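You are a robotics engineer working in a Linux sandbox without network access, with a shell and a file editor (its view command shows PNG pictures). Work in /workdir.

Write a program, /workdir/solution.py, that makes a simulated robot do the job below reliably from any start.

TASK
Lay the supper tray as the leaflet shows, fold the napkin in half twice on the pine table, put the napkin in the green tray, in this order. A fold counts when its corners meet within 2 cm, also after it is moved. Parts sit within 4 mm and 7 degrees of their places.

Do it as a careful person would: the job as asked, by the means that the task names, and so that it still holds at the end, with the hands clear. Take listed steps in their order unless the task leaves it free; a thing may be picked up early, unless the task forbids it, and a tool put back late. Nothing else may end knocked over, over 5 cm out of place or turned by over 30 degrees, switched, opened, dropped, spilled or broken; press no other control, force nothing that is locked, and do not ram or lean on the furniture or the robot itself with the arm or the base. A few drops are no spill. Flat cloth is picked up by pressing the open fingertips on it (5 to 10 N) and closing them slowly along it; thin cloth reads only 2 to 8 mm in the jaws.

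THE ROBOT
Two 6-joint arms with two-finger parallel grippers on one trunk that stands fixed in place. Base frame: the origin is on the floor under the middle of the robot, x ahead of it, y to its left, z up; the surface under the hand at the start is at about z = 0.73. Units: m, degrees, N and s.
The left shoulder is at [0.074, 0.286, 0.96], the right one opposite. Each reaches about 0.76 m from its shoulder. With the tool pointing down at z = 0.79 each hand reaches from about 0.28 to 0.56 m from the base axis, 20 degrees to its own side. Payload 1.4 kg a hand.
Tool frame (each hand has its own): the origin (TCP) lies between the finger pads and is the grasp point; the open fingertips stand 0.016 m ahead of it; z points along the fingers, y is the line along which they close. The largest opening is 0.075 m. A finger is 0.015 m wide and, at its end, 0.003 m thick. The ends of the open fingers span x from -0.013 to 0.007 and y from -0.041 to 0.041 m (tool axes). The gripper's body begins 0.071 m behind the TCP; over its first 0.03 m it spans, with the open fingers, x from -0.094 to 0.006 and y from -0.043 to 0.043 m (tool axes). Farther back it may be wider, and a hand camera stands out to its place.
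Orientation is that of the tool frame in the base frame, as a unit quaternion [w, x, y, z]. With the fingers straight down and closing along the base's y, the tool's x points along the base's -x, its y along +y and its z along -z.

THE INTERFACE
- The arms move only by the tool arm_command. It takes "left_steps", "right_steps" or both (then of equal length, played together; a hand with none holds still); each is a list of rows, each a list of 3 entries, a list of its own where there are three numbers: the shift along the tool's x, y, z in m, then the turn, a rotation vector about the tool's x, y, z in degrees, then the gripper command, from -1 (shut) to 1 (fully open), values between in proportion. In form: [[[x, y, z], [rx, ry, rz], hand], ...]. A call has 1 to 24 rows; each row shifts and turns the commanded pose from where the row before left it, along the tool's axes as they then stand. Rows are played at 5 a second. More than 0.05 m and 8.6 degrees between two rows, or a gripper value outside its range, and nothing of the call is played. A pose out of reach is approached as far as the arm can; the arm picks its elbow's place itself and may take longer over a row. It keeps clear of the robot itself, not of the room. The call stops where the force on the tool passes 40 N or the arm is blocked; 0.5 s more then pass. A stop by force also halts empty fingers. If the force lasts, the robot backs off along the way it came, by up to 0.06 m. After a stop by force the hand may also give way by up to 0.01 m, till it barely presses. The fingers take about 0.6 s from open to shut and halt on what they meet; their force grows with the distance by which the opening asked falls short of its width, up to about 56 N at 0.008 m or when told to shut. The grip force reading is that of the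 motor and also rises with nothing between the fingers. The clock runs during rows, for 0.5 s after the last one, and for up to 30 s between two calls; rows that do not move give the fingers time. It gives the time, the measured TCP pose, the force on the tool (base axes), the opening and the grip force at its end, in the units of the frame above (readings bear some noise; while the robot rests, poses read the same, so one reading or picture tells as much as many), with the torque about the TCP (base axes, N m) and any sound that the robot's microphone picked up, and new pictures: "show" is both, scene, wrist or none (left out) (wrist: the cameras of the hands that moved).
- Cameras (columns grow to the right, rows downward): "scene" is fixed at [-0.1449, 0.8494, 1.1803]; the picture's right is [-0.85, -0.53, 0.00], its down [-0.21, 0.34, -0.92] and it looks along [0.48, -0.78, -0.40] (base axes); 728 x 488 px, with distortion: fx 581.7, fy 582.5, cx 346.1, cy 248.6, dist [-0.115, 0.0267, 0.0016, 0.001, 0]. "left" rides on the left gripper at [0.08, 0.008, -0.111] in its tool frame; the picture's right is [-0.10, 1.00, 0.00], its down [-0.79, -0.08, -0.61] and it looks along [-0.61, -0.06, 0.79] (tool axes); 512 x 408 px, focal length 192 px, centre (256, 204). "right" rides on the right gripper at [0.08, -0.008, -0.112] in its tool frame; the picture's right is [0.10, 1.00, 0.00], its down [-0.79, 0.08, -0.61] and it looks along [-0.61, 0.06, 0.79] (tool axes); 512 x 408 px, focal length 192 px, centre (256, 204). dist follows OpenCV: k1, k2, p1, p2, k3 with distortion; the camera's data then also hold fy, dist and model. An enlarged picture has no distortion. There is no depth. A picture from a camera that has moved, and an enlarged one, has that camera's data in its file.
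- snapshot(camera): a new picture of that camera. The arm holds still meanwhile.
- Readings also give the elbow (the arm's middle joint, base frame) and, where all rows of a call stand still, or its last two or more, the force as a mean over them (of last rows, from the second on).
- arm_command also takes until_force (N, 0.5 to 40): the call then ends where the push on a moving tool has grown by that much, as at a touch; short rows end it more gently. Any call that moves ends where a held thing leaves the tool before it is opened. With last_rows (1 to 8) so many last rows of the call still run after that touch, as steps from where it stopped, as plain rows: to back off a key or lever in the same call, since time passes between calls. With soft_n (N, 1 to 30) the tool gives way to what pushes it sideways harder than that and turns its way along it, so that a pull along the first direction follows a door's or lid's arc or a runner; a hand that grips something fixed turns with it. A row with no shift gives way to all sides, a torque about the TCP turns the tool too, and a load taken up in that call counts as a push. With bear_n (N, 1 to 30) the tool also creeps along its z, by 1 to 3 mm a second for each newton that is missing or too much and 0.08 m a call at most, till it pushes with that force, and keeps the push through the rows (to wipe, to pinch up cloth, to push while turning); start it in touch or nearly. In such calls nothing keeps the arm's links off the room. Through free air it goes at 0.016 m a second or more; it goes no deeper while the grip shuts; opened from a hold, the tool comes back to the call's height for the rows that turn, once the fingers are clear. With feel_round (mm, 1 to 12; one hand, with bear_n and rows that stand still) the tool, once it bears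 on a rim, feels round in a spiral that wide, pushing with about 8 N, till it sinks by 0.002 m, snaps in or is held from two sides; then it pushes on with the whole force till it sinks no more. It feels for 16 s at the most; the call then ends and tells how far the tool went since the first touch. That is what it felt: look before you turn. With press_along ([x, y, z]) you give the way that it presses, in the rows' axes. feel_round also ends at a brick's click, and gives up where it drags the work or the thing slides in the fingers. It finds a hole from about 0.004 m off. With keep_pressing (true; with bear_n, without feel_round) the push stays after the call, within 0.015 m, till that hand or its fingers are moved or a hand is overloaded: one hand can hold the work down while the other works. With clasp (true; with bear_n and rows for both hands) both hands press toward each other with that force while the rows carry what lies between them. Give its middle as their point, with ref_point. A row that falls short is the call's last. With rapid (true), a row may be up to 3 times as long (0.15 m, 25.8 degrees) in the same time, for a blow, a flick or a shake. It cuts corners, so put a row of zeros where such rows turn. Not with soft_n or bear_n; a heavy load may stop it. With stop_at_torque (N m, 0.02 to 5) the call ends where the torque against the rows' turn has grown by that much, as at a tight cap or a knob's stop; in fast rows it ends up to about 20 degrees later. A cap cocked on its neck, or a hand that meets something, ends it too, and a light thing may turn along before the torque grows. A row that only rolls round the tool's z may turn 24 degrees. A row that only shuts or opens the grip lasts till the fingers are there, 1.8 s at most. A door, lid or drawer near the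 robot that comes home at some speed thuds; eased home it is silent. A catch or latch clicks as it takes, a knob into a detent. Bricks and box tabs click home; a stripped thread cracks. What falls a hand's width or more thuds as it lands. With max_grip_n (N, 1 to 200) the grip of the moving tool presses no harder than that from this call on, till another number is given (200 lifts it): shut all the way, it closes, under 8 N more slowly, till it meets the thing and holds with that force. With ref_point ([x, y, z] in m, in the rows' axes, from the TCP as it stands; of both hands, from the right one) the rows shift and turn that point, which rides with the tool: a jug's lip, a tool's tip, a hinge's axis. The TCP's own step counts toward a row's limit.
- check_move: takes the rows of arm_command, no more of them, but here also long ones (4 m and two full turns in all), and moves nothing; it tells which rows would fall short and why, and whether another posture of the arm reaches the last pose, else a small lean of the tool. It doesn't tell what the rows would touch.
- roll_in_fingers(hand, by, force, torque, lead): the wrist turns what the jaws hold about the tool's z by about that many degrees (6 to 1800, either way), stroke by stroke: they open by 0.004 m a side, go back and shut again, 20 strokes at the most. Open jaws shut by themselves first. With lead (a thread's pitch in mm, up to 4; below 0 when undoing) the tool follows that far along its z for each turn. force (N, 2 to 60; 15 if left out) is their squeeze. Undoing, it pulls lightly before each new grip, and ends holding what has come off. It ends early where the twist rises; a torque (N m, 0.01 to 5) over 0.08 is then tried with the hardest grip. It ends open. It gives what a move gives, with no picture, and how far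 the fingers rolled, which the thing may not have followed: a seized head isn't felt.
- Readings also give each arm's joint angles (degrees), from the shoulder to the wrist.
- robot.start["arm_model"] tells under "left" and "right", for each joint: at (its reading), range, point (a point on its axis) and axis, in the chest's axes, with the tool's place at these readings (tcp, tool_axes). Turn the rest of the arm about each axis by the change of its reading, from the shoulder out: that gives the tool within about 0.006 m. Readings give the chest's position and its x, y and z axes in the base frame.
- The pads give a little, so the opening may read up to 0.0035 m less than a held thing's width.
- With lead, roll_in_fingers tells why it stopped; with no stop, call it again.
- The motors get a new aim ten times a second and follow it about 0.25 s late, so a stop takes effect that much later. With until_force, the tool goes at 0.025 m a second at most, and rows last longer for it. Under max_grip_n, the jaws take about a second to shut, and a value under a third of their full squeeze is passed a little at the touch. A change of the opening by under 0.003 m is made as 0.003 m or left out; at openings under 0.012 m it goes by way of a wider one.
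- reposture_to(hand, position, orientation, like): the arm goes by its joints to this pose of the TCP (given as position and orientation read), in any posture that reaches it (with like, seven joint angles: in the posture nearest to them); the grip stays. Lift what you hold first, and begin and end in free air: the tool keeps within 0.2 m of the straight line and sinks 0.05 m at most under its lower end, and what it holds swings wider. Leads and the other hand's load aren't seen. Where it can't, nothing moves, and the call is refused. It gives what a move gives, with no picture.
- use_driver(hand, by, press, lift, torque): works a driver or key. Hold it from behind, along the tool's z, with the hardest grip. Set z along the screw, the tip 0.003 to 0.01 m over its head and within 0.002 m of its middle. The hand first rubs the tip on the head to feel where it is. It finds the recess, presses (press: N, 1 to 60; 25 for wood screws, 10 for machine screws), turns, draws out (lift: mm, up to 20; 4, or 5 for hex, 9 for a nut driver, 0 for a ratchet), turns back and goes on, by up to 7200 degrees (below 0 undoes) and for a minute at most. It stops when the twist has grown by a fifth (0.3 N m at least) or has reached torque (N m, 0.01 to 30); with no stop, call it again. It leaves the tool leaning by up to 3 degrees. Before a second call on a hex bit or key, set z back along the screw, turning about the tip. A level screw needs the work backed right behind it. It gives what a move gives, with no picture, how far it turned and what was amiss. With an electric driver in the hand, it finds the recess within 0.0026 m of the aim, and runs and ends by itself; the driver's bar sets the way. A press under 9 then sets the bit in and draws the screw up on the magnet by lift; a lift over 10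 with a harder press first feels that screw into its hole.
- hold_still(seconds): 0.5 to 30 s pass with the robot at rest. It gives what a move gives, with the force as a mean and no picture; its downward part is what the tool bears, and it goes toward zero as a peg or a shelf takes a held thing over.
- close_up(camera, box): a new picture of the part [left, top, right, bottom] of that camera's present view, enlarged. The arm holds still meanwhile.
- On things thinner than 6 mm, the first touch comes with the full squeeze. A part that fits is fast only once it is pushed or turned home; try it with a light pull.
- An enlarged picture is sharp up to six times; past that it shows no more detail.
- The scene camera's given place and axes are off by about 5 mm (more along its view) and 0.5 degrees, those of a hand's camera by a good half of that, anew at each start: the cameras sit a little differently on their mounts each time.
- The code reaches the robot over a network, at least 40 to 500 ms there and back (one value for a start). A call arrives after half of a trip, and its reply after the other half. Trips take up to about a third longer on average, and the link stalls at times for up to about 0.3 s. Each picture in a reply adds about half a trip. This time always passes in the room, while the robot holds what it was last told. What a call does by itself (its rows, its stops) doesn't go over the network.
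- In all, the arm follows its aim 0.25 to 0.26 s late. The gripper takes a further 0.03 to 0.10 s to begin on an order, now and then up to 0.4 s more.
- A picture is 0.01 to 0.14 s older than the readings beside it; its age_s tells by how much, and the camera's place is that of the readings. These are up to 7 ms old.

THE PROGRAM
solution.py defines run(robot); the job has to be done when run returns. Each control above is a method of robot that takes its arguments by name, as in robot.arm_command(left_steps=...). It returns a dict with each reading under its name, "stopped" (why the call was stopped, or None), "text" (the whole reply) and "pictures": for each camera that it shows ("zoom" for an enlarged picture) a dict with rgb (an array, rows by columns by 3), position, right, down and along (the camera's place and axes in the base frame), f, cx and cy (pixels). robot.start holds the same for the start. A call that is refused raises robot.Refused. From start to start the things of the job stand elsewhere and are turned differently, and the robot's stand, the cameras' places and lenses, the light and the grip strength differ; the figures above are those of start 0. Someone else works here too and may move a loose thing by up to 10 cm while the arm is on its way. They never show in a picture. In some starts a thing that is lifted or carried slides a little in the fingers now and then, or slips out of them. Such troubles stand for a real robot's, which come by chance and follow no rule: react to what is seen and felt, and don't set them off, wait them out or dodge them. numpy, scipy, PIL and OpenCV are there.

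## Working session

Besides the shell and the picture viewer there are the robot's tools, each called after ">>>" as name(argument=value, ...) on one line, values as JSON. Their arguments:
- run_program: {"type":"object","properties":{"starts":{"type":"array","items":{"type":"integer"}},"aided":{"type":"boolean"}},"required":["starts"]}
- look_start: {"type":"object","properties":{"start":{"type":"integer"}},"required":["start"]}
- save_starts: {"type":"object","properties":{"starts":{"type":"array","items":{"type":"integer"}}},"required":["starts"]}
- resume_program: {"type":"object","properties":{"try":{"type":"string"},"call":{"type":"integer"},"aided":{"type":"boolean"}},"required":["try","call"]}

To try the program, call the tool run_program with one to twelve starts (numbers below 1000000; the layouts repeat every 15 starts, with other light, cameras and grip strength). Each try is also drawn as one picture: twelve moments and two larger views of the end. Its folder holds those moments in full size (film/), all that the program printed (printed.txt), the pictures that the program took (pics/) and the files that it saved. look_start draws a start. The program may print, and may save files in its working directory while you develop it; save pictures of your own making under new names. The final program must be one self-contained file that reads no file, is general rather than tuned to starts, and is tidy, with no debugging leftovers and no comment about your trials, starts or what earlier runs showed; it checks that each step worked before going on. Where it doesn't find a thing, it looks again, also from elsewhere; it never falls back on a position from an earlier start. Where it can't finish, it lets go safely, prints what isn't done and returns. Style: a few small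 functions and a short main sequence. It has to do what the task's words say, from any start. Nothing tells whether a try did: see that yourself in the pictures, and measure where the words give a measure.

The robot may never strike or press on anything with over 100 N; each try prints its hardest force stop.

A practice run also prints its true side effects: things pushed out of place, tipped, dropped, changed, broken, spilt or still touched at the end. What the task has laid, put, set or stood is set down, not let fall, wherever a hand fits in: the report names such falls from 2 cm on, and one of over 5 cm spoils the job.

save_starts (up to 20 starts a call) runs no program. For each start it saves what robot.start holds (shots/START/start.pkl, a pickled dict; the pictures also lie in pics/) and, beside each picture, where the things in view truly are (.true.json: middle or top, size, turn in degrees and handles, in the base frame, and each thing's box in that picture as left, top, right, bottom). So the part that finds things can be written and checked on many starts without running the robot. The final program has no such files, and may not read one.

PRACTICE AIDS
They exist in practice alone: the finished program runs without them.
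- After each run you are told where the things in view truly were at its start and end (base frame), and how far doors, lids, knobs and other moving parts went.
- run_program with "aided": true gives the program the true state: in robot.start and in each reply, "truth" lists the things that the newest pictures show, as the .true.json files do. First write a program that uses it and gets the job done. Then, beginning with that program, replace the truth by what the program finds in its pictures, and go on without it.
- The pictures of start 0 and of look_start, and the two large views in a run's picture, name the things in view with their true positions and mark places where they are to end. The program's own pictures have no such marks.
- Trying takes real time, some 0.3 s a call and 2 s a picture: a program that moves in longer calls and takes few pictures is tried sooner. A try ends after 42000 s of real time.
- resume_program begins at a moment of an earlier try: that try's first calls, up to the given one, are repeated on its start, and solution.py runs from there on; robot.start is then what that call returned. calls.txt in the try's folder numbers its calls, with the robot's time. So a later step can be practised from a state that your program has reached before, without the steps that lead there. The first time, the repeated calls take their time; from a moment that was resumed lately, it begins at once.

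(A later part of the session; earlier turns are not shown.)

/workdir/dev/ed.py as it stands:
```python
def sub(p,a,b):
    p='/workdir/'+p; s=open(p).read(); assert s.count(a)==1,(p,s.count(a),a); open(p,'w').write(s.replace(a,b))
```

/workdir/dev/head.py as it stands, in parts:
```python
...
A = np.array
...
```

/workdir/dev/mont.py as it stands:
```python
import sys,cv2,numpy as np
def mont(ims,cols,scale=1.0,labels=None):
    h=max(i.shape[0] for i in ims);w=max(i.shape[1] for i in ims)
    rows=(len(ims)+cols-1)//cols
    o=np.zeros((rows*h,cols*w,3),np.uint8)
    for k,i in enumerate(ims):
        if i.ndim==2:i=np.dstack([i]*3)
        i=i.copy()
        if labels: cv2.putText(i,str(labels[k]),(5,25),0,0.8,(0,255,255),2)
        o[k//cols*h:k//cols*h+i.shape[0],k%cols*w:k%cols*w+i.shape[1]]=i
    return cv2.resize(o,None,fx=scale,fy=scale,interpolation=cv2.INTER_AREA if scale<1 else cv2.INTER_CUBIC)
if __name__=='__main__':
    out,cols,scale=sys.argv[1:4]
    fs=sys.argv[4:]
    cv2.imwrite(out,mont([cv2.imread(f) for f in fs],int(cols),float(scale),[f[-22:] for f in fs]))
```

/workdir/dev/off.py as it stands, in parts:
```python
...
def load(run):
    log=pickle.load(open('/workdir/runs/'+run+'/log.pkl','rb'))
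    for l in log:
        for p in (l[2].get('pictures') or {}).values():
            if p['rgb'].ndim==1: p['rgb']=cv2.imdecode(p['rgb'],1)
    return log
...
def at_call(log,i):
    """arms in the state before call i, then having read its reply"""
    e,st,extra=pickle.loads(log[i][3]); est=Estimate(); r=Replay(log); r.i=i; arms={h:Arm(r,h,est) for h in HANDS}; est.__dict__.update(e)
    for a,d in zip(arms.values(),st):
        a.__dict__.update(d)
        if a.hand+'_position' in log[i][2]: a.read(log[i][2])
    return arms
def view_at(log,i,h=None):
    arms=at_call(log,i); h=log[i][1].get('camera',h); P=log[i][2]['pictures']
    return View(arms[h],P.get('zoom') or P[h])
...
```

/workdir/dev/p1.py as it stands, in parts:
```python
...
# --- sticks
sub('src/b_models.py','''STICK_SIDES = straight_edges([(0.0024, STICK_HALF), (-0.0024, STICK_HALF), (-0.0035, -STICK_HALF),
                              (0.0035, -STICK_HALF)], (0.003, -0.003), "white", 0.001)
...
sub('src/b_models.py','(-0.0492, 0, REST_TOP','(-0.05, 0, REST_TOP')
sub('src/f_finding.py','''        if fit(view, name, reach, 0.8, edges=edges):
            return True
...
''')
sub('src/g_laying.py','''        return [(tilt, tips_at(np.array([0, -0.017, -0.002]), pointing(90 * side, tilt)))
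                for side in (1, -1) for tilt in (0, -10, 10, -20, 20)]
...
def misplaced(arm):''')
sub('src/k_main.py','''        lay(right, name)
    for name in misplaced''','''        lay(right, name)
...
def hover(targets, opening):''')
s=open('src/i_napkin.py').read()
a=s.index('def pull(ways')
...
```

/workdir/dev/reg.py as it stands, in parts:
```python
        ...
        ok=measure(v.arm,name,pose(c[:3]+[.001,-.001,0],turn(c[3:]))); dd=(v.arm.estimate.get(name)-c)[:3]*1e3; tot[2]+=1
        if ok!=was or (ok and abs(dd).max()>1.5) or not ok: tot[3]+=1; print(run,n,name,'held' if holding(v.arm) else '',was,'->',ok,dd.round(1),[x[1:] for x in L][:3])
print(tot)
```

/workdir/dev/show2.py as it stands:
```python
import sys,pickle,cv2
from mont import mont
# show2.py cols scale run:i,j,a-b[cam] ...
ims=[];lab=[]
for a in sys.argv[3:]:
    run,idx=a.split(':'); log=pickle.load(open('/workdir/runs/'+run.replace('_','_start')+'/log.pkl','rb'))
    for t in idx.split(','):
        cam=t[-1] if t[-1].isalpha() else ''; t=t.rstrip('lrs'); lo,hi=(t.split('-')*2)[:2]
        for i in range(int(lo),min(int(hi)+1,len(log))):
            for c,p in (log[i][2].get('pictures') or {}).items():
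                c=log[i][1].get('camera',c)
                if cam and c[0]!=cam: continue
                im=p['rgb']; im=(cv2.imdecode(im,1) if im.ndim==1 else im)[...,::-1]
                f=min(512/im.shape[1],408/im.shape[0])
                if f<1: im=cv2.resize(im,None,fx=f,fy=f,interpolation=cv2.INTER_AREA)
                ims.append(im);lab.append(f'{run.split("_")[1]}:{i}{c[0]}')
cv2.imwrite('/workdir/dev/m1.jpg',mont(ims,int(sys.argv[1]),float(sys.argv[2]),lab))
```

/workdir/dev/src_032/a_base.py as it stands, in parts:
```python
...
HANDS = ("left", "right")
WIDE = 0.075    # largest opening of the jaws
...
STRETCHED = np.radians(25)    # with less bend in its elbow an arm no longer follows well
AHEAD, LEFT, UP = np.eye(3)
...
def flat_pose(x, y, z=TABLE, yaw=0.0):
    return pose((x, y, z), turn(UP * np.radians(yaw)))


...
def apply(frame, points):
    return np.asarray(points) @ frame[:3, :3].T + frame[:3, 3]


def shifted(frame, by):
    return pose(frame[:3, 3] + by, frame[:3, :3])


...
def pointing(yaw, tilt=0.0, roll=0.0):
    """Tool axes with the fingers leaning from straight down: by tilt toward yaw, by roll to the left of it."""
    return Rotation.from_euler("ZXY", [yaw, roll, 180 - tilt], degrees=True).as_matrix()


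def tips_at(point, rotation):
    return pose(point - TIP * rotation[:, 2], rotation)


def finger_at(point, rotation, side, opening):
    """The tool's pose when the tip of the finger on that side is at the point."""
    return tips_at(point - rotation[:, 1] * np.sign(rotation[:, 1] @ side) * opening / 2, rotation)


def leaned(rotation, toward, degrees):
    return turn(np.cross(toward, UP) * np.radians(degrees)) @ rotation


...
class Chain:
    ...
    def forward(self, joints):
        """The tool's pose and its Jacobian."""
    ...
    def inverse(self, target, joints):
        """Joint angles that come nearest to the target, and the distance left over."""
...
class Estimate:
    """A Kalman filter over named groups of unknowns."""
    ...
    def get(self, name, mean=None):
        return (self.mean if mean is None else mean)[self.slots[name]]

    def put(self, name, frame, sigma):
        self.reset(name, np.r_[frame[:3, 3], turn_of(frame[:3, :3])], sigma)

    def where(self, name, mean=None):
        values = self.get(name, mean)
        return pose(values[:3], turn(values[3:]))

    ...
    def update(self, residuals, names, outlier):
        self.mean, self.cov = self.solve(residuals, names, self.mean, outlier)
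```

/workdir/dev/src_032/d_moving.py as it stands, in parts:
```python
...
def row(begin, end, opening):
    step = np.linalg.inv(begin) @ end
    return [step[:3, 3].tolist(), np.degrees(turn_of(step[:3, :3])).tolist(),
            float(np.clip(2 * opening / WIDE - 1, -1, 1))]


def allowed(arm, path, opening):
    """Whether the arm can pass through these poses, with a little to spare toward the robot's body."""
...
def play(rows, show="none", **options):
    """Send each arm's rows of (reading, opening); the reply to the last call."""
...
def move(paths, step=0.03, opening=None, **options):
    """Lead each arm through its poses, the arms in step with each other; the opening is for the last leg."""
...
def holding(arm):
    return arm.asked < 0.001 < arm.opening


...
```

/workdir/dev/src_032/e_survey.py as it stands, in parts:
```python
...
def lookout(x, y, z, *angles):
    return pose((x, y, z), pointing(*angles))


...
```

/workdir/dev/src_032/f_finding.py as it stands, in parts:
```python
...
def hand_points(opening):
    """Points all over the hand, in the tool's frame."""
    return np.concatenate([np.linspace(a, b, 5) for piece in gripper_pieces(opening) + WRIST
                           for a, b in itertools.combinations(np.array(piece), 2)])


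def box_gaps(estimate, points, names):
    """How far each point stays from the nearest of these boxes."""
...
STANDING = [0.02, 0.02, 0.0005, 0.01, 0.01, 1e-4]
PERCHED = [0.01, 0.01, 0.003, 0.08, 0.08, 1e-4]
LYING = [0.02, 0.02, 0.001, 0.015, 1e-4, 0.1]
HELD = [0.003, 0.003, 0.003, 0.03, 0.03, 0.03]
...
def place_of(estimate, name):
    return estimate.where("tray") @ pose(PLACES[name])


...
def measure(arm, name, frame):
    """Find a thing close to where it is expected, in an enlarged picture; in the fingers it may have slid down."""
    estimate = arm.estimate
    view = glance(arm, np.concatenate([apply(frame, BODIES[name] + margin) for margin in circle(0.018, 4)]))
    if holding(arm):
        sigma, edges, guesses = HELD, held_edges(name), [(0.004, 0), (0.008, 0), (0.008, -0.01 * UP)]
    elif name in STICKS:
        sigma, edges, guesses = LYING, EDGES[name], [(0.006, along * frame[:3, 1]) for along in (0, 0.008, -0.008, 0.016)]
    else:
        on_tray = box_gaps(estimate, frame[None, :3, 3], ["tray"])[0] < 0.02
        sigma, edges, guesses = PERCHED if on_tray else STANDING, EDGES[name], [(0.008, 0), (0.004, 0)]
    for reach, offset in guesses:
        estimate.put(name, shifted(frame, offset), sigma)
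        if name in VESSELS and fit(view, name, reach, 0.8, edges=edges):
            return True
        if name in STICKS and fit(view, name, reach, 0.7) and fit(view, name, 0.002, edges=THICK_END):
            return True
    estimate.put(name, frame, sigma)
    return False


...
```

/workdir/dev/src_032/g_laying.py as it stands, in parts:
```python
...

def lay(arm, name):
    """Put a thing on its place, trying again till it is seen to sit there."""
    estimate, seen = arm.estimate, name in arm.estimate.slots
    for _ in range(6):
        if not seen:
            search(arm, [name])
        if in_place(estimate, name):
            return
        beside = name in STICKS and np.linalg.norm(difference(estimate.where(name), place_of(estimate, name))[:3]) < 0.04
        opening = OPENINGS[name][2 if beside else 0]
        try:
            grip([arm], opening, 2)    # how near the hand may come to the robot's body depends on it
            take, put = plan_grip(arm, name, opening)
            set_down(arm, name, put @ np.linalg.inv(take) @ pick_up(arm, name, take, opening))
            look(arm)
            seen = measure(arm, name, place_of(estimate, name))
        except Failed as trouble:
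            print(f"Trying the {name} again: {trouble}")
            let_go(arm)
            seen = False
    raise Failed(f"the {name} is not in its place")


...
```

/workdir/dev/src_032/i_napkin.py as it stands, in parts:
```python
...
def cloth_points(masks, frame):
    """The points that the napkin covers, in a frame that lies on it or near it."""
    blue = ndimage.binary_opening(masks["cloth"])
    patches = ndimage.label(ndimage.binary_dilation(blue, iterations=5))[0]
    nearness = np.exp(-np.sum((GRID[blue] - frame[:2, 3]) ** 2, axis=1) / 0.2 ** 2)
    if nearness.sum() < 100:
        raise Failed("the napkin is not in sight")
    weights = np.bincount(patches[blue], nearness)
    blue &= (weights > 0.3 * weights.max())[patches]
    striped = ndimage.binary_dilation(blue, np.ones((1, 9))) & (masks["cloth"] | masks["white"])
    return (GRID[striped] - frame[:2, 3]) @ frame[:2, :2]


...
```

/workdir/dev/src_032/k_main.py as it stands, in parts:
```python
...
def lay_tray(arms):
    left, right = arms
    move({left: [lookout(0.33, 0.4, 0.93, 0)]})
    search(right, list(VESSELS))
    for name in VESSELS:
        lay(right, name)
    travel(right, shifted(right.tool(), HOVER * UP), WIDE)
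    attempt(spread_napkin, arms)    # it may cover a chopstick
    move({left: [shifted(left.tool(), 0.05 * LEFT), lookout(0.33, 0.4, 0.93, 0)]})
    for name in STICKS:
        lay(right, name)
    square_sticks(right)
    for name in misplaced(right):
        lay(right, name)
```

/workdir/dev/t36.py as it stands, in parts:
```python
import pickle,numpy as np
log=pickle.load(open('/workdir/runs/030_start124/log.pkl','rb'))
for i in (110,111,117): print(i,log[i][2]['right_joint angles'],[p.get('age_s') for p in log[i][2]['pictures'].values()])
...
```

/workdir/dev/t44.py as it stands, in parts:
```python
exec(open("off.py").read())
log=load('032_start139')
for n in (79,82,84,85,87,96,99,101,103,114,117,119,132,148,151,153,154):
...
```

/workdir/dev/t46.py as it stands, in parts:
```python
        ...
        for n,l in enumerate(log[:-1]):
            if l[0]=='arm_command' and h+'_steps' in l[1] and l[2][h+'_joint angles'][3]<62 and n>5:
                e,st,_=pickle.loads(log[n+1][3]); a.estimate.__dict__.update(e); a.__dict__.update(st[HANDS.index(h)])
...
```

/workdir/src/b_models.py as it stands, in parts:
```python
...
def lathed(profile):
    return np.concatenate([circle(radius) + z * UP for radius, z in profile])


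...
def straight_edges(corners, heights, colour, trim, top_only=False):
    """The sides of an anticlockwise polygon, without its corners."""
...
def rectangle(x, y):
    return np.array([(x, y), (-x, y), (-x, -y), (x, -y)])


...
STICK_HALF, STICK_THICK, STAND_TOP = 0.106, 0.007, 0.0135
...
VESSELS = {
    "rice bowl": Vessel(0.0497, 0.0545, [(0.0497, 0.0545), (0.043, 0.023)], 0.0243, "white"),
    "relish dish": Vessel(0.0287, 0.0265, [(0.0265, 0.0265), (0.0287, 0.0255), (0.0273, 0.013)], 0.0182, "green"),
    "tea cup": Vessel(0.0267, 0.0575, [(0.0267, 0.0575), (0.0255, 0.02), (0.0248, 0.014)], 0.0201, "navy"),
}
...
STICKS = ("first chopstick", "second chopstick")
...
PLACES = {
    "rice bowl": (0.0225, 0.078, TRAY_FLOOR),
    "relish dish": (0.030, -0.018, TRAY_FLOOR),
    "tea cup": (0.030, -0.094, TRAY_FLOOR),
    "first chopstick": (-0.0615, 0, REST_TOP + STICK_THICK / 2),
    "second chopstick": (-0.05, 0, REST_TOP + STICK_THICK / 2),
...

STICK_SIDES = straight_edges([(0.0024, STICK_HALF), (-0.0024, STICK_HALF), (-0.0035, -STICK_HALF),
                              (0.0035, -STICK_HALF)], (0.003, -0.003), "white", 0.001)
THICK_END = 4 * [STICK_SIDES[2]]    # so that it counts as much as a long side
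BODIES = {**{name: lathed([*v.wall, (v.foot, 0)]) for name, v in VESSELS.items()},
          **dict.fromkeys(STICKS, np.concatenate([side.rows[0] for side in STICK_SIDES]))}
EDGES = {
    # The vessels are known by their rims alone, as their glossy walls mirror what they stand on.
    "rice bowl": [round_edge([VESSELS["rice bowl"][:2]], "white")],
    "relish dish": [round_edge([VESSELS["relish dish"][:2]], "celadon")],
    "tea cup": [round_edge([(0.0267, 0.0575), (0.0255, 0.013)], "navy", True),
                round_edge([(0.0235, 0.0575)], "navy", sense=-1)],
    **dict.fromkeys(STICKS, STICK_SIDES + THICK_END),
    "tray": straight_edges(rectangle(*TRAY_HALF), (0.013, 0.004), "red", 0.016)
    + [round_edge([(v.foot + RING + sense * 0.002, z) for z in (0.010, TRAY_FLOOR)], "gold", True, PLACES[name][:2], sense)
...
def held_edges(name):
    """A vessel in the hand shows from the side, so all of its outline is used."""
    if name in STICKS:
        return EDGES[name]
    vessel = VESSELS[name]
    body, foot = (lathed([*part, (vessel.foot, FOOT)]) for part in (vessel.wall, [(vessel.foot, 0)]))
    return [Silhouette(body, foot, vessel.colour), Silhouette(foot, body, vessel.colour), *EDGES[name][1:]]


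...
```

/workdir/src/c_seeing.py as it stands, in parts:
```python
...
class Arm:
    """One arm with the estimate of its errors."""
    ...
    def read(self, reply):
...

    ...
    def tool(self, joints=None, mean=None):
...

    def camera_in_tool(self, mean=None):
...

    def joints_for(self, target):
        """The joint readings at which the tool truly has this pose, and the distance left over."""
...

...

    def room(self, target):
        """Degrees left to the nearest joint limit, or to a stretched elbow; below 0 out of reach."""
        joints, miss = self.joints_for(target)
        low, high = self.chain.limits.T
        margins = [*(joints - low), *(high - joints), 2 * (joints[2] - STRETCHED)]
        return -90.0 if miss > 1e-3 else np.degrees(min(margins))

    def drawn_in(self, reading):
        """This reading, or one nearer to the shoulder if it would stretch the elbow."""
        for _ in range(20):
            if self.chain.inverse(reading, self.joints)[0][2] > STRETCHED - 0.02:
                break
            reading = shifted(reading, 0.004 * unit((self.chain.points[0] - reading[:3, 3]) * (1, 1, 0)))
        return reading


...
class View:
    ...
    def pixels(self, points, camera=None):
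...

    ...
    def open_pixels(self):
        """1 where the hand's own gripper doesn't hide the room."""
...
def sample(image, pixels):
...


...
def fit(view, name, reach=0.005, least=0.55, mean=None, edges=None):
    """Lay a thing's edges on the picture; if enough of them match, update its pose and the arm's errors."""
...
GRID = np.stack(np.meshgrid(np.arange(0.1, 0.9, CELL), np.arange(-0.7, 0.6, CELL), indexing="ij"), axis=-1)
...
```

```bash
cd /workdir/dev; grep -n -A32 "NOTE edge 0" ../runs/032_start136/out.txt | cut -c1-200; python3 - <<'E'
import pickle,numpy as np
log=pickle.load(open('/workdir/runs/032_start136/log.pkl','rb'))
for n in (256,257,258): print(n,log[n][2]['text'][:900].replace('\n',' | '))
E
sed -n '/FOLD1/,/ironed/p' ../runs/032_start141/out.txt | cut -c1-170 | grep -v napkin | head -64
```

```text
552:   NOTE edge 0
553-#251 t=329.0 {'max_grip_n': 200}  l2 [ 0.5   -0.134  0.785] F[-0.2, 0.8, 0.2] o=39.5 g=0
554-#252 t=331.0   l6 [ 0.498 -0.133  0.759] F[-4.2, 1.9, 4.1] o=39.5 g=0
555-   drift press [0.1 0.4 0.6][0.3 0.1 0.1]
556-#253 t=332.8   l6 [ 0.498 -0.166  0.762] F[-3.0, 3.7, 1.0] o=39.5 g=0
557-   drift under [ 0.1 -4.2  1.9][-0.2  0.  -0. ]
558-#254 close_up {'camera': 'left', 'box': [126, 70, 386, 278]}
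559-#255 t=335.1   l6 [ 0.495 -0.148  0.754] F[0.7, -1.6, 0.9] o=8.0 g=41
560-   drift shut [-3.1 -1.5  8.1][0.4 0.7 0.1]
561-#256 close_up {'camera': 'left', 'box': [126, 70, 386, 278]}
562-   HELD 8.0
563-  napkin held [[0.561, -0.3, 0.732], [0.559, -0.301, 0.732], [0.559, -0.283, 0.734], [0.553, -0.295, 0.731]] 0.772 0.26
564-#257 t=336.7   l3 [ 0.492 -0.128  0.779] F[-3.5, 2.1, 0.9] o=8.0 g=42
565-   reaching left 0 1
566-   reaching left 0 1
567-#258 t=342.0   l24 [0.261 0.128 0.812] F[0.9, -0.8, -0.2] o=8.0 g=42
568-#259 t=343.6   l5 [0.26  0.131 0.872] F[-1.2, -1.0, -1.0] o=20.1 g=0
569-Trying again: a move was stopped: left hand out of reach, approached as far as the arm can
570-#260 t=346.3 {'show': 'wrist'}  l10 [0.27  0.156 1.028] F[-0.2, 0.3, -0.1] o=74.9 g=0 r10 [ 0.269 -0.143  1.029] F[0.1, -0.4, 0.4] o=74.9 g=0
571-   fit r tray 49 48 48 0.0 arm [ 0.1 -0.2  0.3] [-0.1 -0.  -0. ] at [ 0.2842 -0.2865  0.73  ] [ 0.   0.  -0.2]
572-   fit r green tray 45 45 45 0.01 arm [-0.1 -0.5  0.5] [ 0.1 -0.  -0. ] at [0.2963 0.2974 0.7299] [  0.    0.  -12.5]
573-   fit l green tray 48 48 48 0.0 arm [ 0.1 -0.   0.1] [-0. -0.  0.] at [0.2963 0.2974 0.7299] [  0.    0.  -12.5]
574-   fit l tray 70 68 68 0.12 arm [-0.2 -0.   0.2] [-0.  0. -0.] at [ 0.2842 -0.2865  0.73  ] [ 0.   0.  -0.2]
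575-   corners [[325, 189], [173, 135], [309, -429], [369, -409]] [0, 1, 1, 1]
576-  napkin seen [[0.387, 0.054, 0.731], [0.384, 0.054, 0.733], [0.376, 0.074, 0.733], [0.377, 0.056, 0.731]] 0.761 0.27
577-  napkin FOLD2 [[0.387, 0.054, 0.731], [0.384, 0.054, 0.733], [0.376, 0.074, 0.733], [0.377, 0.056, 0.731]] 0.761 0.27
578-#261 t=349.3   r9 [ 0.328 -0.354  0.929] F[-1.6, 0.6, 0.6] o=74.9 g=0
579-   reaching left 6 1
580-#262 t=352.8 {'show': 'wrist'}  l14 [ 0.279 -0.05   0.812] F[-0.2, 0.9, -0.7] o=39.9 g=0
581-   fit l tray 46 43 43 0.12 arm [ 1.7 -0.6 -1. ] [ 0.4 -0.1 -0. ] at [ 0.2842 -0.2865  0.73  ] [ 0.   0.  -0.2]
582-   NOTE edge 142
583-#263 t=354.1 {'max_grip_n': 200}  l8 [ 0.27  -0.023  0.801] F[0.9, -0.9, -0.2] o=39.9 g=0
584-#264 t=355.7   l5 [ 0.27  -0.022  0.86 ] F[-0.6, 0.2, -1.9] o=39.9 g=0
256 1.96 times; it has an f, cx and cy of its own
257 t: 336.7 | left_position: [0.4916, -0.1278, 0.7792] | left_orientation: [0.126, -0.017, 0.93, -0.346] | left_force: [-3.5, 2.1, 0.9] | left_wrist_torque: [0.03, -0.02, 0.05] | left_opening: 0.008 | left_grip_force: 41.6 | left_joint angles: [36.1, 65.4, 0.0, 62.1, 14.3, 68.2, 45.9] | left_elbow: [0.2701, 0.1469, 1.0701] | right_position: [0.3272, -0.3546, 0.929] | right_orientation: [0.041, -0.183, 0.982, 0.018] | right_force: [-0.3, -0.3, 0.5] | right_wrist_torque: [-0.02, -0.01, 0.02] | right_opening: 0.0749 | right_grip_force: 0.1 | right_joint angles: [-9.1, 6.0, 0.0, 109.3, 61.0, 86.5, -30.1] | right_elbow: [0.1071, -0.3069, 1.223] | left joints allow a turn about the tool's z of: [170.0, -70.0] | chest position: [-0.0001, 0.0001, 0.9599] | chest axes: [[1.0, 0.0, 0.0], [0.0, 1.0, 0.0], [0.0, 0.0, 1.0]]
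258 t: 342.0 | left_position: [0.2613, 0.1284, 0.8118] | left_orientation: [0.101, 0.071, 0.926, -0.356] | left_force: [0.9, -0.8, -0.2] | left_wrist_torque: [0.02, -0.05, 0.02] | left_opening: 0.008 | left_grip_force: 41.7 | left_joint angles: [15.7, 8.8, 0.0, 151.3, -3.5, 52.3, 15.0] | left_elbow: [0.118, 0.2841, 1.221] | left hand out of reach, approached as far as the arm can: row 23 (row 23: the arm would meet the robot's body; short by 0.009 m and 0.0 degrees) | right_position: [0.3273, -0.3547, 0.929] | right_orientation: [0.041, -0.183, 0.982, 0.018] | right_force: [0.3, 0.5, -0.8] | right_wrist_torque: [-0.02, 0.01, -0.03] | right_opening: 0.0749 | right_grip_force: 0.0 | right_joint angles: [-9.1, 6.0, 0.0, 109.3, 61.0, 86.5, -30.2] | right_elbow: [0.1071, -0.3069, 1.223] | left joints allow a turn about the tool's z of: [0.0, -110.0] | chest position: [-0.0001, 0.0001, 0.9599] | chest axes: [[1.0, 0.0, 0.0], [0.0, 1.0, 
#259 t=299.9   l3 [0.302 0.201 1.012] F[1.4, -1.3, 0.8] o=74.9 g=0
   reaching right 0 1
#260 t=303.6 {'show': 'wrist'}  r16 [0.538 0.014 0.811] F[-4.7, -3.4, -0.4] o=51.8 g=0
   NOTE end 27
#261 t=305.3   r5 [0.523 0.006 0.85 ] F[2.2, 2.3, -0.1] o=51.8 g=0
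Trying again: a pose is out of reach
#262 t=308.3 {'show': 'wrist'}  l12 [0.318 0.118 1.026] F[0.2, 0.3, -0.7] o=74.9 g=0 r12 [ 0.31  -0.183  1.04 ] F[0.6, -0.3, 0.7] o=74.9 g=0
   find tray [ 0.132  0.758  0.084 40.   ]
   fit l green tray 52 52 52 0.12 arm [-0.2  0.1 -0.1] [-0.  -0.   0.1] at [0.4393 0.2595 0.7299] [  0.   0. -12.]
   fit l tray 64 64 64 0.12 arm [0.1 0.  0.2] [-0.  -0.   0.1] at [ 0.3371 -0.3279  0.73  ] [0.  0.  0.3]
   corners [[621, 29], [359, -33], [359, -307], [477, -317]] [1, 1, 1, 1]
#263 t=310.3   l3 [0.302 0.198 1.013] F[-0.1, -1.4, 0.3] o=74.9 g=0
   reaching right 0 1
#264 t=314.0 {'show': 'wrist'}  r16 [0.503 0.012 0.806] F[-1.8, -0.9, -0.4] o=51.8 g=0
   NOTE end 15
#265 t=315.1 {'max_grip_n': 200}  r2 [0.506 0.026 0.776] F[0.0, -0.7, 1.0] o=51.8 g=0
#266 t=316.9   r6 [0.504 0.026 0.755] F[0.8, 0.9, 8.2] o=51.6 g=0
   drift press [1.9 2.  4.6][ 0.4 -0.5 -0.1]
#267 close_up {'camera': 'right', 'box': [126, 70, 386, 278]}
#268 t=319.4   r7 [0.5   0.018 0.755] F[-0.4, 0.0, 5.5] o=21.6 g=0
   drift ease [0.7 2.2 0.1][ 0.4 -0.3 -0. ]
#269 t=320.8   r4 [0.498 0.017 0.757] F[0.3, 0.9, -0.6] o=21.6 g=0
#270 close_up {'camera': 'right', 'box': [126, 70, 386, 278]}
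#271 t=321.6   r1 [0.498 0.016 0.76 ] F[-0.4, -0.5, -0.7] o=21.6 g=0
   steer [-0.5 -0.9 -0.5]
#272 t=323.5   r4 [0.499 0.017 0.765] F[0.7, 0.6, 0.7] o=2.4 g=55
   HELD [2.4] [12.2]
#273 close_up {'camera': 'right', 'box': [126, 70, 386, 278]}
   reaching right 3 0.65
#274 t=329.0   r24 [ 0.442 -0.213  0.794] F[0.3, 0.3, -0.5] o=2.4 g=55
#275 t=329.9 {'show': 'wrist'}  r2 [ 0.442 -0.216  0.795] F[0.4, 0.9, 0.4] o=2.4 g=55
   fit r tray 32 32 32 0.12 arm [-0.3  0.4  0.9] [-0.1  0.   0. ] at [ 0.3371 -0.3279  0.73  ] [0.  0.  0.3]
   NOTE right end [ 29. 151.]
#276 t=331.4   r4 [ 0.445 -0.229  0.774] F[-0.2, 0.9, 1.5] o=2.4 g=55
#277 t=332.4   r2 [ 0.44  -0.232  0.763] F[-0.1, 0.3, 0.4] o=16.3 g=0
#278 t=334.7   r9 [ 0.422 -0.285  0.796] F[0.5, -0.2, -1.1] o=16.3 g=0
#279 close_up {'camera': 'scene', 'box': [285, 188, 426, 283]}
#280 t=339.6   r21 [ 0.478 -0.129  0.761] F[0.2, 0.5, 0.3] o=16.3 g=0
#281 t=341.2   r5 [ 0.474 -0.131  0.754] F[-1.0, 0.2, -0.7] o=16.3 g=0
#282 t=344.9   r16 [ 0.441 -0.25   0.795] F[0.3, -0.4, -0.2] o=16.3 g=0
#283 close_up {'camera': 'scene', 'box': [279, 188, 420, 282]}
```

```bash
cd /workdir/dev
grep -h -B3 -A3 "NOTE edge" ../runs/032_start{137,140,144,147,149}/out.txt | grep -E "reaching|edge"; python3 show2.py 4 0.75 032_137:267,274,276,286 032_149:258,265,267,277 032_144:235,242,244,254
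```

```text
   reaching left 1 1
   NOTE edge 4
   reaching left 2 1
   NOTE edge 4
   reaching left 2 1
   NOTE edge 5
   reaching left 5 1
   NOTE edge -4
   reaching left 1 1
   NOTE edge 3
```

View /workdir/dev/m1.jpg

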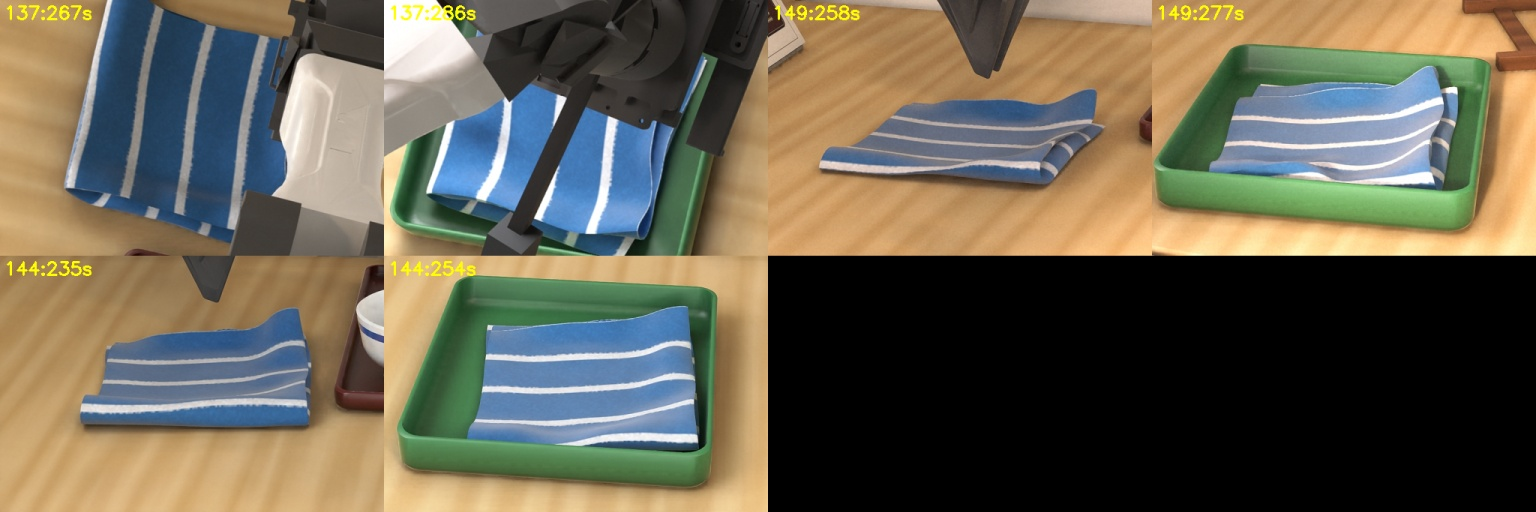

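```bash
cd /workdir/dev; python3 - <<'E'
from ed import sub
# true elbow
sub('src/c_seeing.py','''    def room(self, target):
        """Degrees left to the nearest joint limit, or to a stretched elbow; below 0 out of reach."""
        joints, miss = self.joints_for(target)
        low, high = self.chain.limits.T
        margins = [*(joints - low), *(high - joints), 2 * (joints[2] - STRETCHED)]
        return -90.0 if miss > 1e-3 else np.degrees(min(margins))
''','''    def bend(self, joints):
        """The elbow's angle as it reads or as the tool's true pose needs it, whichever is less."""
        if joints[2] > 3 * STRETCHED:
            return joints[2]
        return min(joints[2], self.chain.inverse(self.tool(joints), joints)[0][2])

    def room(self, target):
        """Degrees left to the nearest joint limit, or to a stretched elbow; below 0 out of reach."""
        joints, miss = self.joints_for(target)
        if miss > 1e-3:
            return -90.0
        low, high = self.chain.limits.T
        return np.degrees(min(*(joints - low), *(high - joints), 2 * (self.bend(joints) - STRETCHED)))
''')
sub('src/c_seeing.py','if self.chain.inverse(reading, self.joints)[0][2] > STRETCHED - 0.02:','if self.bend(self.chain.inverse(reading, self.joints)[0]) > STRETCHED - 0.02:')
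E
cat > t47.py <<'E'
exec(open("off.py").read())
for d in ['030_start111','030_start114','030_start124','032_start139','032_start141','032_start144','032_start149','032_start140']:
    log=pickle.load(open('/workdir/runs/'+d+'/log.pkl','rb'))
    arms=at_call(log,len(log)-1); s=''
    for h,a in list(arms.items())[1:]:
        c=a.chain; out=[]
        for n,l in enumerate(log[:-1]):
            if l[0]=='arm_command' and h+'_steps' in l[1] and l[2][h+'_joint angles'][3]<62 and n>5:
                e,st,_=pickle.loads(log[n+1][3]); a.estimate.__dict__.update(e); a.__dict__.update(st[HANDS.index(h)])
                q,miss=c.inverse(a.tool(),a.joints)
                if q[2]<.55: out.append((n,round(np.degrees(a.joints[2])),round(np.degrees(q[2])),round(miss*1e3)))
    print(d[-3:],out[:24])
E
python3 t47.py
```

```text
111 [(46, 43, 23, 0), (49, 40, 17, 92), (51, 43, 24, 0), (52, 40, 17, 100), (54, 40, 17, 100), (58, 32, 16, 26)]
114 [(206, 40, 29, 0), (213, 35, 19, 0), (219, 36, 23, 0), (228, 38, 28, 0)]
124 [(76, 49, 30, 0), (79, 48, 26, 0), (86, 50, 30, 0), (109, 42, 30, 363), (110, 36, 16, 27), (319, 49, 29, 0), (322, 40, 16, 77), (323, 36, 16, 35), (373, 29, 16, 58), (378, 37, 27, 382), (379, 31, 16, 288)]
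139 [(79, 49, 29, 0), (82, 44, 16, 130), (87, 43, 16, 8), (96, 44, 25, 266), (99, 36, 19, 39), (114, 48, 28, 0), (117, 36, 16, 24), (132, 44, 16, 111), (135, 33, 16, 910), (151, 48, 28, 0), (153, 50, 31, 0), (158, 49, 30, 0), (196, 48, 30, 0), (197, 43, 16, 4), (336, 46, 23, 0), (337, 42, 27, 32), (351, 42, 28, 181), (366, 42, 27, 110), (367, 38, 26, 313), (381, 38, 16, 89), (382, 35, 16, 404), (398, 42, 16, 8), (399, 32, 16, 319), (404, 39, 16, 51)]
141 [(48, 43, 25, 0), (51, 40, 16, 40), (53, 41, 16, 27), (54, 43, 24, 0), (56, 43, 24, 0), (60, 39, 16, 80), (247, 45, 16, 70), (248, 39, 16, 489), (249, 43, 16, 209), (250, 43, 16, 6), (251, 43, 26, 34), (252, 42, 16, 7), (253, 42, 16, 117), (260, 34, 16, 2437), (261, 25, 16, 16), (264, 49, 31, 0), (265, 45, 17, 0), (266, 47, 25, 0), (268, 49, 29, 0), (269, 49, 29, 0), (271, 49, 29, 0), (272, 47, 26, 0)]
144 [(209, 43, 30, 0), (210, 42, 27, 0), (211, 43, 29, 0), (213, 44, 31, 0), (214, 43, 30, 0), (215, 38, 20, 0)]
149 []
140 [(217, 36, 27, 0), (218, 37, 28, 0), (219, 39, 30, 0)]
```

```bash
cd /workdir/dev; python3 - <<'E'
from ed import sub
sub('src/c_seeing.py','''        """The elbow's angle as it reads or as the tool's true pose needs it, whichever is less."""
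        if joints[2] > 3 * STRETCHED:
            return joints[2]
        return min(joints[2], self.chain.inverse(self.tool(joints), joints)[0][2])
''','''        """The elbow's angle, less a margin where the wrist truly lies farther out than it reads."""
        shift = np.r_[self.estimate.get(self.hand)[6:9], 0, 0, 0]
        return joints[2] + 0.75 * min(0, np.linalg.pinv(self.chain.forward(joints)[1])[2] @ shift)
''')
# sticks
sub('src/b_models.py','''STICK_SIDES = straight_edges([(0.0024, STICK_HALF), (-0.0024, STICK_HALF), (-0.0035, -STICK_HALF),
                              (0.0035, -STICK_HALF)], (0.003, -0.003), "white", 0.001)
THICK_END = 4 * [STICK_SIDES[2]]    # so that it counts as much as a long side
BODIES = {**{name: lathed([*v.wall, (v.foot, 0)]) for name, v in VESSELS.items()},
          **dict.fromkeys(STICKS, np.concatenate([side.rows[0] for side in STICK_SIDES]))}
''','''STICK_PLAN = rectangle(0.003, STICK_HALF) * [(0.8, 1), (0.8, 1), (1.17, 1), (1.17, 1)]
# A chopstick's outline, and that of its top alone for when its sides are in the shade. The third edge is the thick end.
STICK_OUTLINES = [straight_edges(STICK_PLAN, heights, "white", 0.001) for heights in ((0.003, -0.003), (0.003,))]
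BODIES = {**{name: lathed([*v.wall, (v.foot, 0)]) for name, v in VESSELS.items()},
          **dict.fromkeys(STICKS, np.concatenate([side.rows[0] for side in STICK_OUTLINES[0]]))}
''')
sub('src/b_models.py','''    **dict.fromkeys(STICKS, STICK_SIDES + THICK_END),
''','')
sub('src/b_models.py','''    if name in STICKS:
        return EDGES[name]
    vessel = VESSELS[name]
''','''    vessel = VESSELS[name]
''')
sub('src/f_finding.py','''    if holding(arm):
        sigma, edges, guesses = HELD, held_edges(name), [(0.004, 0), (0.008, 0), (0.008, -0.01 * UP)]
    elif name in STICKS:
        sigma, edges, guesses = LYING, EDGES[name], [(0.006, along * frame[:3, 1]) for along in (0, 0.008, -0.008, 0.016)]
    else:
        on_tray = box_gaps(estimate, frame[None, :3, 3], ["tray"])[0] < 0.02
        sigma, edges, guesses = PERCHED if on_tray else STANDING, EDGES[name], [(0.008, 0), (0.004, 0)]
    for reach, offset in guesses:
        estimate.put(name, shifted(frame, offset), sigma)
        if name in VESSELS and fit(view, name, reach, 0.8, edges=edges):
            return True
        if name in STICKS and fit(view, name, reach, 0.7) and fit(view, name, 0.002, edges=THICK_END):
            return True
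''','''    outlines = STICK_OUTLINES if name in STICKS else [held_edges(name) if holding(arm) else EDGES[name]]
    if holding(arm):
        sigma, guesses = HELD, [(0.004, 0), (0.008, 0), (0.008, -0.01 * UP)]
    elif name in STICKS:
        sigma, guesses = LYING, [(0.006, along * frame[:3, 1]) for along in (0, 0.008, -0.008, 0.016)]
    else:
        on_tray = box_gaps(estimate, frame[None, :3, 3], ["tray"])[0] < 0.02
        sigma, guesses = PERCHED if on_tray else STANDING, [(0.008, 0), (0.004, 0)]
    for (reach, offset), edges in itertools.product(guesses, outlines):
        estimate.put(name, shifted(frame, offset), sigma)
        if name in VESSELS and fit(view, name, reach, 0.77, edges=edges):
            return True
        if (name in STICKS and fit(view, name, reach, 0.75, edges=edges + 4 * edges[2:3])
                and fit(view, name, 0.002, edges=4 * edges[2:3])):
            return True
''')
sub('src/g_laying.py','''def lay(arm, name):
    """Put a thing on its place, trying again till it is seen to sit there."""
    estimate, seen = arm.estimate, name in arm.estimate.slots
''','''def lay(arm, name, seen=False):
    """Put a thing on its place, trying again till it is seen to sit there."""
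    estimate = arm.estimate
''')
sub('src/k_main.py','''    for name in VESSELS:
        lay(right, name)
''','''    for name in VESSELS:
        lay(right, name, seen=True)
''')
sub('src/i_napkin.py','''    nearness = np.exp(-np.sum((GRID[blue] - frame[:2, 3]) ** 2, axis=1) / 0.2 ** 2)
''','''    nearness = np.exp(-np.sum((GRID[blue] - frame[:2, 3]) ** 2, axis=1) / 0.25 ** 2) * masks["blue"][blue]
''')
E
sed -i 's/or not ok: tot/or (not ok and L and L[0][1]>60): tot/' reg.py
(python3 reg.py '032_start13*' > r1.txt 2>&1 &  python3 reg.py '032_start14*' > r2.txt 2>&1; wait); cat r1.txt r2.txt
cat > t48.py <<'E'
exec(open("off.py").read())
for run,n in (('032_start142',204),('032_start147',222),('032_start136',211)):
    log=load(run); v=view_at(log,n); a=v.arm; e=a.estimate; op=v.open_pixels()
    for p in [(0.01,0.03,.17,35,0),(0.0,0.0,.17,35,0),(0.0,-.01,.18,20,0),(0.0,0.0,.18,10,-5),(-0.0,-0.01,.17,20,-10),(0.01,-.01,.17,20,-10)]:
        T=e.where('tray')@lookout(*p); cam=T@a.camera_in_tool(); s=[]
        for name in PLACES:
            u=v.pixels(apply(place_of(e,name),BODIES[name]),cam); s.append((round(float((sample(op,u[None])>.99).mean()),2),int(u[:,1].min()),int(u[:,0].min())))
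        print(run,p,round(a.room(T)),round(apply(T,hand_points(WIDE))[:,0].min(),3),s)
E
python3 t48.py
```

```text
032_start139 105 tea cup  False -> False [ 1. -1.  0.] [(78, 30, 19), (78, 30, 19)]
032_start139 118 tea cup  False -> False [ 1. -1.  0.] [(76, 22, 14), (76, 16, 9)]
032_start139 123 tea cup  False -> False [ 1. -1.  0.] [(74, 27, 17), (78, 24, 11)]
032_start139 139 tea cup  False -> False [ 1. -1.  0.] [(77, 31, 19), (77, 30, 16)]
[28, 0, 162, 4]
032_start140 64 relish dish held False -> True [0.7 0.2 0.3] [(48, 40, 37)]
032_start140 68 relish dish held False -> True [0.8 0.5 0.3] [(47, 43, 37)]
032_start147 156 first chopstick held True -> True [ 0.5 -0.3  1.6] [(49, 49, 49), (24, 24, 24)]
032_start147 160 first chopstick held True -> True [ 0.3 -0.2  1.6] [(49, 49, 49), (24, 24, 24)]
032_start148 192 SPOT second chopstick [0.294, 0.292, 0.03, 30.0] [ 0.315  0.318 -0.038  4.   ]
032_start148 181 second chopstick  False -> True [-2.5  1.5  0.1] [(88, 62, 61), (88, 88, 88), (24, 24, 24)]
032_start148 185 second chopstick  False -> True [-2.3  1.2 -0.1] [(88, 61, 61), (88, 88, 88), (24, 24, 24)]
032_start148 189 second chopstick  False -> True [ 0.1 -4.1 -0.2] [(88, 55, 44), (88, 77, 72), (24, 24, 20)]
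032_start148 196 second chopstick  False -> True [-3.9  4.4 -0.3] [(86, 34, 33), (88, 84, 84), (24, 24, 24)]
032_start149 10 rice bowl  False -> True [ 1.5 -1.3  0. ] [(31, 31, 23), (31, 31, 31)]
[43, 1, 244, 9]
032_start142 (0.01, 0.03, 0.17, 35, 0) 26 0.299 [(0.97, 131, 239), (1.0, 93, 191), (1.0, 36, 111), (0.77, -42, 187), (0.81, -26, 181)]
032_start142 (0.0, 0.0, 0.17, 35, 0) 27 0.289 [(0.9, 151, 251), (1.0, 117, 208), (1.0, 73, 140), (1.0, 3, 211), (1.0, 16, 204)]
032_start142 (0.0, -0.01, 0.18, 20, 0) 25 0.283 [(0.91, 141, 269), (1.0, 125, 220), (1.0, 100, 155), (1.0, 30, 197), (1.0, 43, 194)]
032_start142 (0.0, 0.0, 0.18, 10, -5) 19 0.291 [(0.91, 139, 269), (1.0, 136, 216), (1.0, 122, 152), (1.0, 57, 179), (1.0, 69, 178)]
032_start142 (-0.0, -0.01, 0.17, 20, -10) 16 0.301 [(0.78, 162, 268), (1.0, 147, 219), (1.0, 124, 155), (1.0, 62, 199), (1.0, 73, 196)]
032_start142 (0.01, -0.01, 0.17, 20, -10) 14 0.311 [(0.81, 155, 272), (1.0, 140, 221), (1.0, 116, 157), (1.0, 52, 202), (1.0, 63, 199)]
032_start147 (0.01, 0.03, 0.17, 35, 0) 34 0.193 [(0.97, 131, 240), (1.0, 94, 192), (1.0, 37, 111), (0.77, -43, 187), (0.81, -27, 181)]
032_start147 (0.0, 0.0, 0.17, 35, 0) 34 0.183 [(0.9, 151, 252), (1.0, 118, 209), (1.0, 73, 140), (1.0, 3, 211), (1.0, 16, 205)]
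032_start147 (0.0, -0.01, 0.18, 20, 0) 31 0.177 [(0.92, 142, 270), (1.0, 126, 221), (1.0, 101, 155), (1.0, 30, 197), (1.0, 43, 194)]
032_start147 (0.0, 0.0, 0.18, 10, -5) 28 0.185 [(0.92, 140, 270), (1.0, 136, 217), (1.0, 123, 152), (1.0, 58, 179), (1.0, 70, 178)]
032_start147 (-0.0, -0.01, 0.17, 20, -10) 27 0.194 [(0.78, 162, 270), (1.0, 148, 219), (1.0, 125, 155), (1.0, 62, 200), (1.0, 73, 197)]
032_start147 (0.01, -0.01, 0.17, 20, -10) 27 0.204 [(0.81, 156, 273), (1.0, 141, 222), (1.0, 117, 157), (1.0, 52, 203), (1.0, 64, 199)]
032_start136 (0.01, 0.03, 0.17, 35, 0) 31 0.198 [(0.97, 132, 239), (1.0, 95, 192), (1.0, 40, 115), (0.8, -35, 189), (0.83, -20, 183)]
032_start136 (0.0, 0.0, 0.17, 35, 0) 31 0.188 [(0.89, 151, 251), (1.0, 118, 209), (1.0, 75, 142), (1.0, 8, 211), (1.0, 21, 205)]
032_start136 (0.0, -0.01, 0.18, 20, 0) 29 0.182 [(0.91, 142, 269), (1.0, 126, 221), (1.0, 102, 157), (1.0, 34, 198), (1.0, 47, 195)]
032_start136 (0.0, 0.0, 0.18, 10, -5) 24 0.19 [(0.9, 140, 268), (1.0, 137, 217), (1.0, 124, 154), (1.0, 60, 180), (1.0, 72, 179)]
032_start136 (-0.0, -0.01, 0.17, 20, -10) 23 0.199 [(0.76, 162, 268), (1.0, 148, 219), (1.0, 125, 157), (1.0, 65, 200), (1.0, 75, 197)]
032_start136 (0.01, -0.01, 0.17, 20, -10) 22 0.209 [(0.78, 156, 271), (1.0, 141, 222), (1.0, 117, 159), (1.0, 55, 203), (1.0, 66, 200)]
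```

```bash
cd /workdir/dev; cat > e22.py <<'E'
def main(r):
    est=Estimate(); arms=[Arm(r,h,est) for h in HANDS]; r.arms=arms; left,right=arms
    move({left:[lookout(.33,.15,.95,0,10)],right:[lookout(.33,-.3,.95,0,10)]})
    play({left:[(left.aim,.04)]*3,right:[(right.aim,.014)]*3})
    def ok(L,R):
        t=r.r.check_move(left_steps=[row(left.aim,shifted(L,(0,.1,.05)),.04),row(shifted(L,(0,.1,.05)),L,.04)],right_steps=[row(right.aim,R,.014),row(R,R,.014)])['text']
        return 'fall short' not in t
    for x,y in ((.48,-.13),(.575,-.09)):
        for ll in (50,58,66):
            for rl in (15,30,45):
                res=[]
                for sep in (.08,.095,.11,.125):
                    L=finger_at(A([x,y-.03,.732]),leaned(pointing(0,15 if x<.5 else 22),-LEFT,ll),LEFT,.04); R=tips_at(A([x,y-.03-sep,.735]),leaned(pointing(0,20),LEFT,rl))
                    res.append(int(ok(L,R)))
                print('RES',x,ll,rl,res,round(left.room(L)),round(right.room(R)))
    for yaw in (-12,0,12):
        for lean in (45,60):
            for tilt in (-5,10,25):
                res=[]
                for y,z in ((.13,.805),(.22,.795),(.30,.785),(.37,.755)):
                    for x in np.arange(.2,.36,.015):
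                        T=tips_at(A([x,y,z]),flat_pose(0,0,0,yaw)[:3,:3]@leaned(pointing(0,tilt),-LEFT,lean-(17 if y>.35 else 0)))
                        if left.room(T)>0 and 'fall short' not in r.r.check_move(left_steps=[row(left.aim,shifted(T,(.1,0,0)),.04),row(shifted(T,(.1,0,0)),T,.04)])['text']: break
                    res.append(round(float(x),3))
                print('RES tray',yaw,lean,tilt,res)
E
python3 build.py e22.py
```

```text
1767 lines
```

>>> run_program(starts=[136], aided=true)

```text
start 136: the program ran to its end; ended at 72 s after 451 calls; force stops 0; side effects: none; picture: runs/033_start136/film.png
truly, at the start (base frame, m): rice bowl middle [0.477, -0.196, 0.757], turned 130.0 degrees; relish dish middle [0.606, -0.365, 0.743], turned -120.0 degrees; tea cup middle [0.466, -0.363, 0.759], turned 29.0 degrees; long chopstick middle [0.221, 0.05, 0.747], turned 74.0 degrees; long chopstick middle [0.257, 0.04, 0.747], turned 74.0 degrees; napkin middle [0.42, 0.042, 0.734], its own corners [[0.575, -0.134, 0.731], [0.593, 0.187, 0.731], [0.283, 0.211, 0.759], [0.253, -0.107, 0.731]], 100% lying open; pine table top [0.548, -0.01, 0.73], turned 90.0 degrees; basket top [0.294, 0.297, 0.735], turned -102.0 degrees; supper tray middle [0.283, -0.285, 0.742], turned -90.0 degrees; chopstick stand middle [0.239, 0.045, 0.736], turned -106.0 degrees; green tray middle [0.294, 0.297, 0.745], turned -102.0 degrees
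truly, at the end (base frame, m): rice bowl middle [0.477, -0.196, 0.757], turned 130.0 degrees; relish dish middle [0.606, -0.365, 0.743], turned -120.0 degrees; tea cup middle [0.466, -0.363, 0.759], turned 29.0 degrees; long chopstick middle [0.221, 0.05, 0.747], turned 74.0 degrees; long chopstick middle [0.257, 0.04, 0.747], turned 74.0 degrees; napkin middle [0.42, 0.042, 0.734], its own corners [[0.575, -0.134, 0.731], [0.593, 0.187, 0.731], [0.283, 0.211, 0.759], [0.253, -0.107, 0.731]], 100% lying open; pine table top [0.548, -0.01, 0.73], turned 90.0 degrees; basket top [0.294, 0.297, 0.735], turned -102.0 degrees; supper tray middle [0.283, -0.285, 0.742], turned -90.0 degrees; chopstick stand middle [0.239, 0.045, 0.736], turned -106.0 degrees; green tray middle [0.294, 0.297, 0.745], turned -102.0 degrees
```

```bash
cd /workdir; cat runs/033*/out.txt | cut -c1-150
```

```text
#1 t=1.7   l5 [0.33  0.149 0.948] F[2.7, -2.0, 0.7] o=74.9 g=0 r5 [ 0.33  -0.299  0.948] F[1.7, 0.3, 0.7] o=74.9 g=0
#2 t=3.4   l3 [0.33  0.149 0.948] F[0.0, 0.1, 0.6] o=39.9 g=0 r3 [ 0.33  -0.299  0.948] F[-0.7, 1.0, 0.4] o=13.7 g=0
RES 0.48 50 15 [1, 1, 1, 1] 50 69
RES 0.48 50 30 [1, 1, 1, 1] 50 56
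RES 0.48 50 45 [1, 1, 1, 1] 50 41
RES 0.48 58 15 [1, 1, 1, 1] 49 69
RES 0.48 58 30 [1, 1, 1, 1] 49 56
RES 0.48 58 45 [1, 1, 1, 1] 49 41
RES 0.48 66 15 [1, 1, 1, 1] 46 69
RES 0.48 66 30 [1, 1, 1, 1] 46 56
RES 0.48 66 45 [1, 1, 1, 1] 46 41
RES 0.575 50 15 [1, 1, 1, 1] 39 60
RES 0.575 50 30 [1, 1, 1, 1] 39 57
RES 0.575 50 45 [1, 1, 1, 1] 39 43
RES 0.575 58 15 [1, 1, 1, 1] 40 60
RES 0.575 58 30 [1, 1, 1, 1] 40 57
RES 0.575 58 45 [1, 1, 1, 1] 40 43
RES 0.575 66 15 [1, 1, 1, 1] 38 60
RES 0.575 66 30 [1, 1, 1, 1] 38 57
RES 0.575 66 45 [1, 1, 1, 1] 38 43
RES tray -12 45 -5 [0.2, 0.2, 0.2, 0.2]
RES tray -12 45 10 [0.2, 0.26, 0.275, 0.2]
RES tray -12 45 25 [0.305, 0.305, 0.305, 0.29]
RES tray -12 60 -5 [0.215, 0.23, 0.23, 0.2]
RES tray -12 60 10 [0.26, 0.275, 0.275, 0.2]
RES tray -12 60 25 [0.305, 0.305, 0.305, 0.2]
RES tray 0 45 -5 [0.2, 0.2, 0.2, 0.2]
RES tray 0 45 10 [0.23, 0.275, 0.29, 0.29]
RES tray 0 45 25 [0.32, 0.32, 0.32, 0.32]
RES tray 0 60 -5 [0.26, 0.26, 0.26, 0.2]
RES tray 0 60 10 [0.29, 0.29, 0.29, 0.2]
RES tray 0 60 25 [0.32, 0.32, 0.32, 0.32]
RES tray 12 45 -5 [0.2, 0.215, 0.2, 0.26]
RES tray 12 45 10 [0.23, 0.29, 0.305, 0.305]
RES tray 12 45 25 [0.335, 0.335, 0.335, 0.32]
RES tray 12 60 -5 [0.275, 0.29, 0.29, 0.2]
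RES tray 12 60 10 [0.32, 0.32, 0.32, 0.305]
RES tray 12 60 25 [0.335, 0.335, 0.335, 0.335]
wall 232.5877707004547 cpu 1.6968317590000002
```

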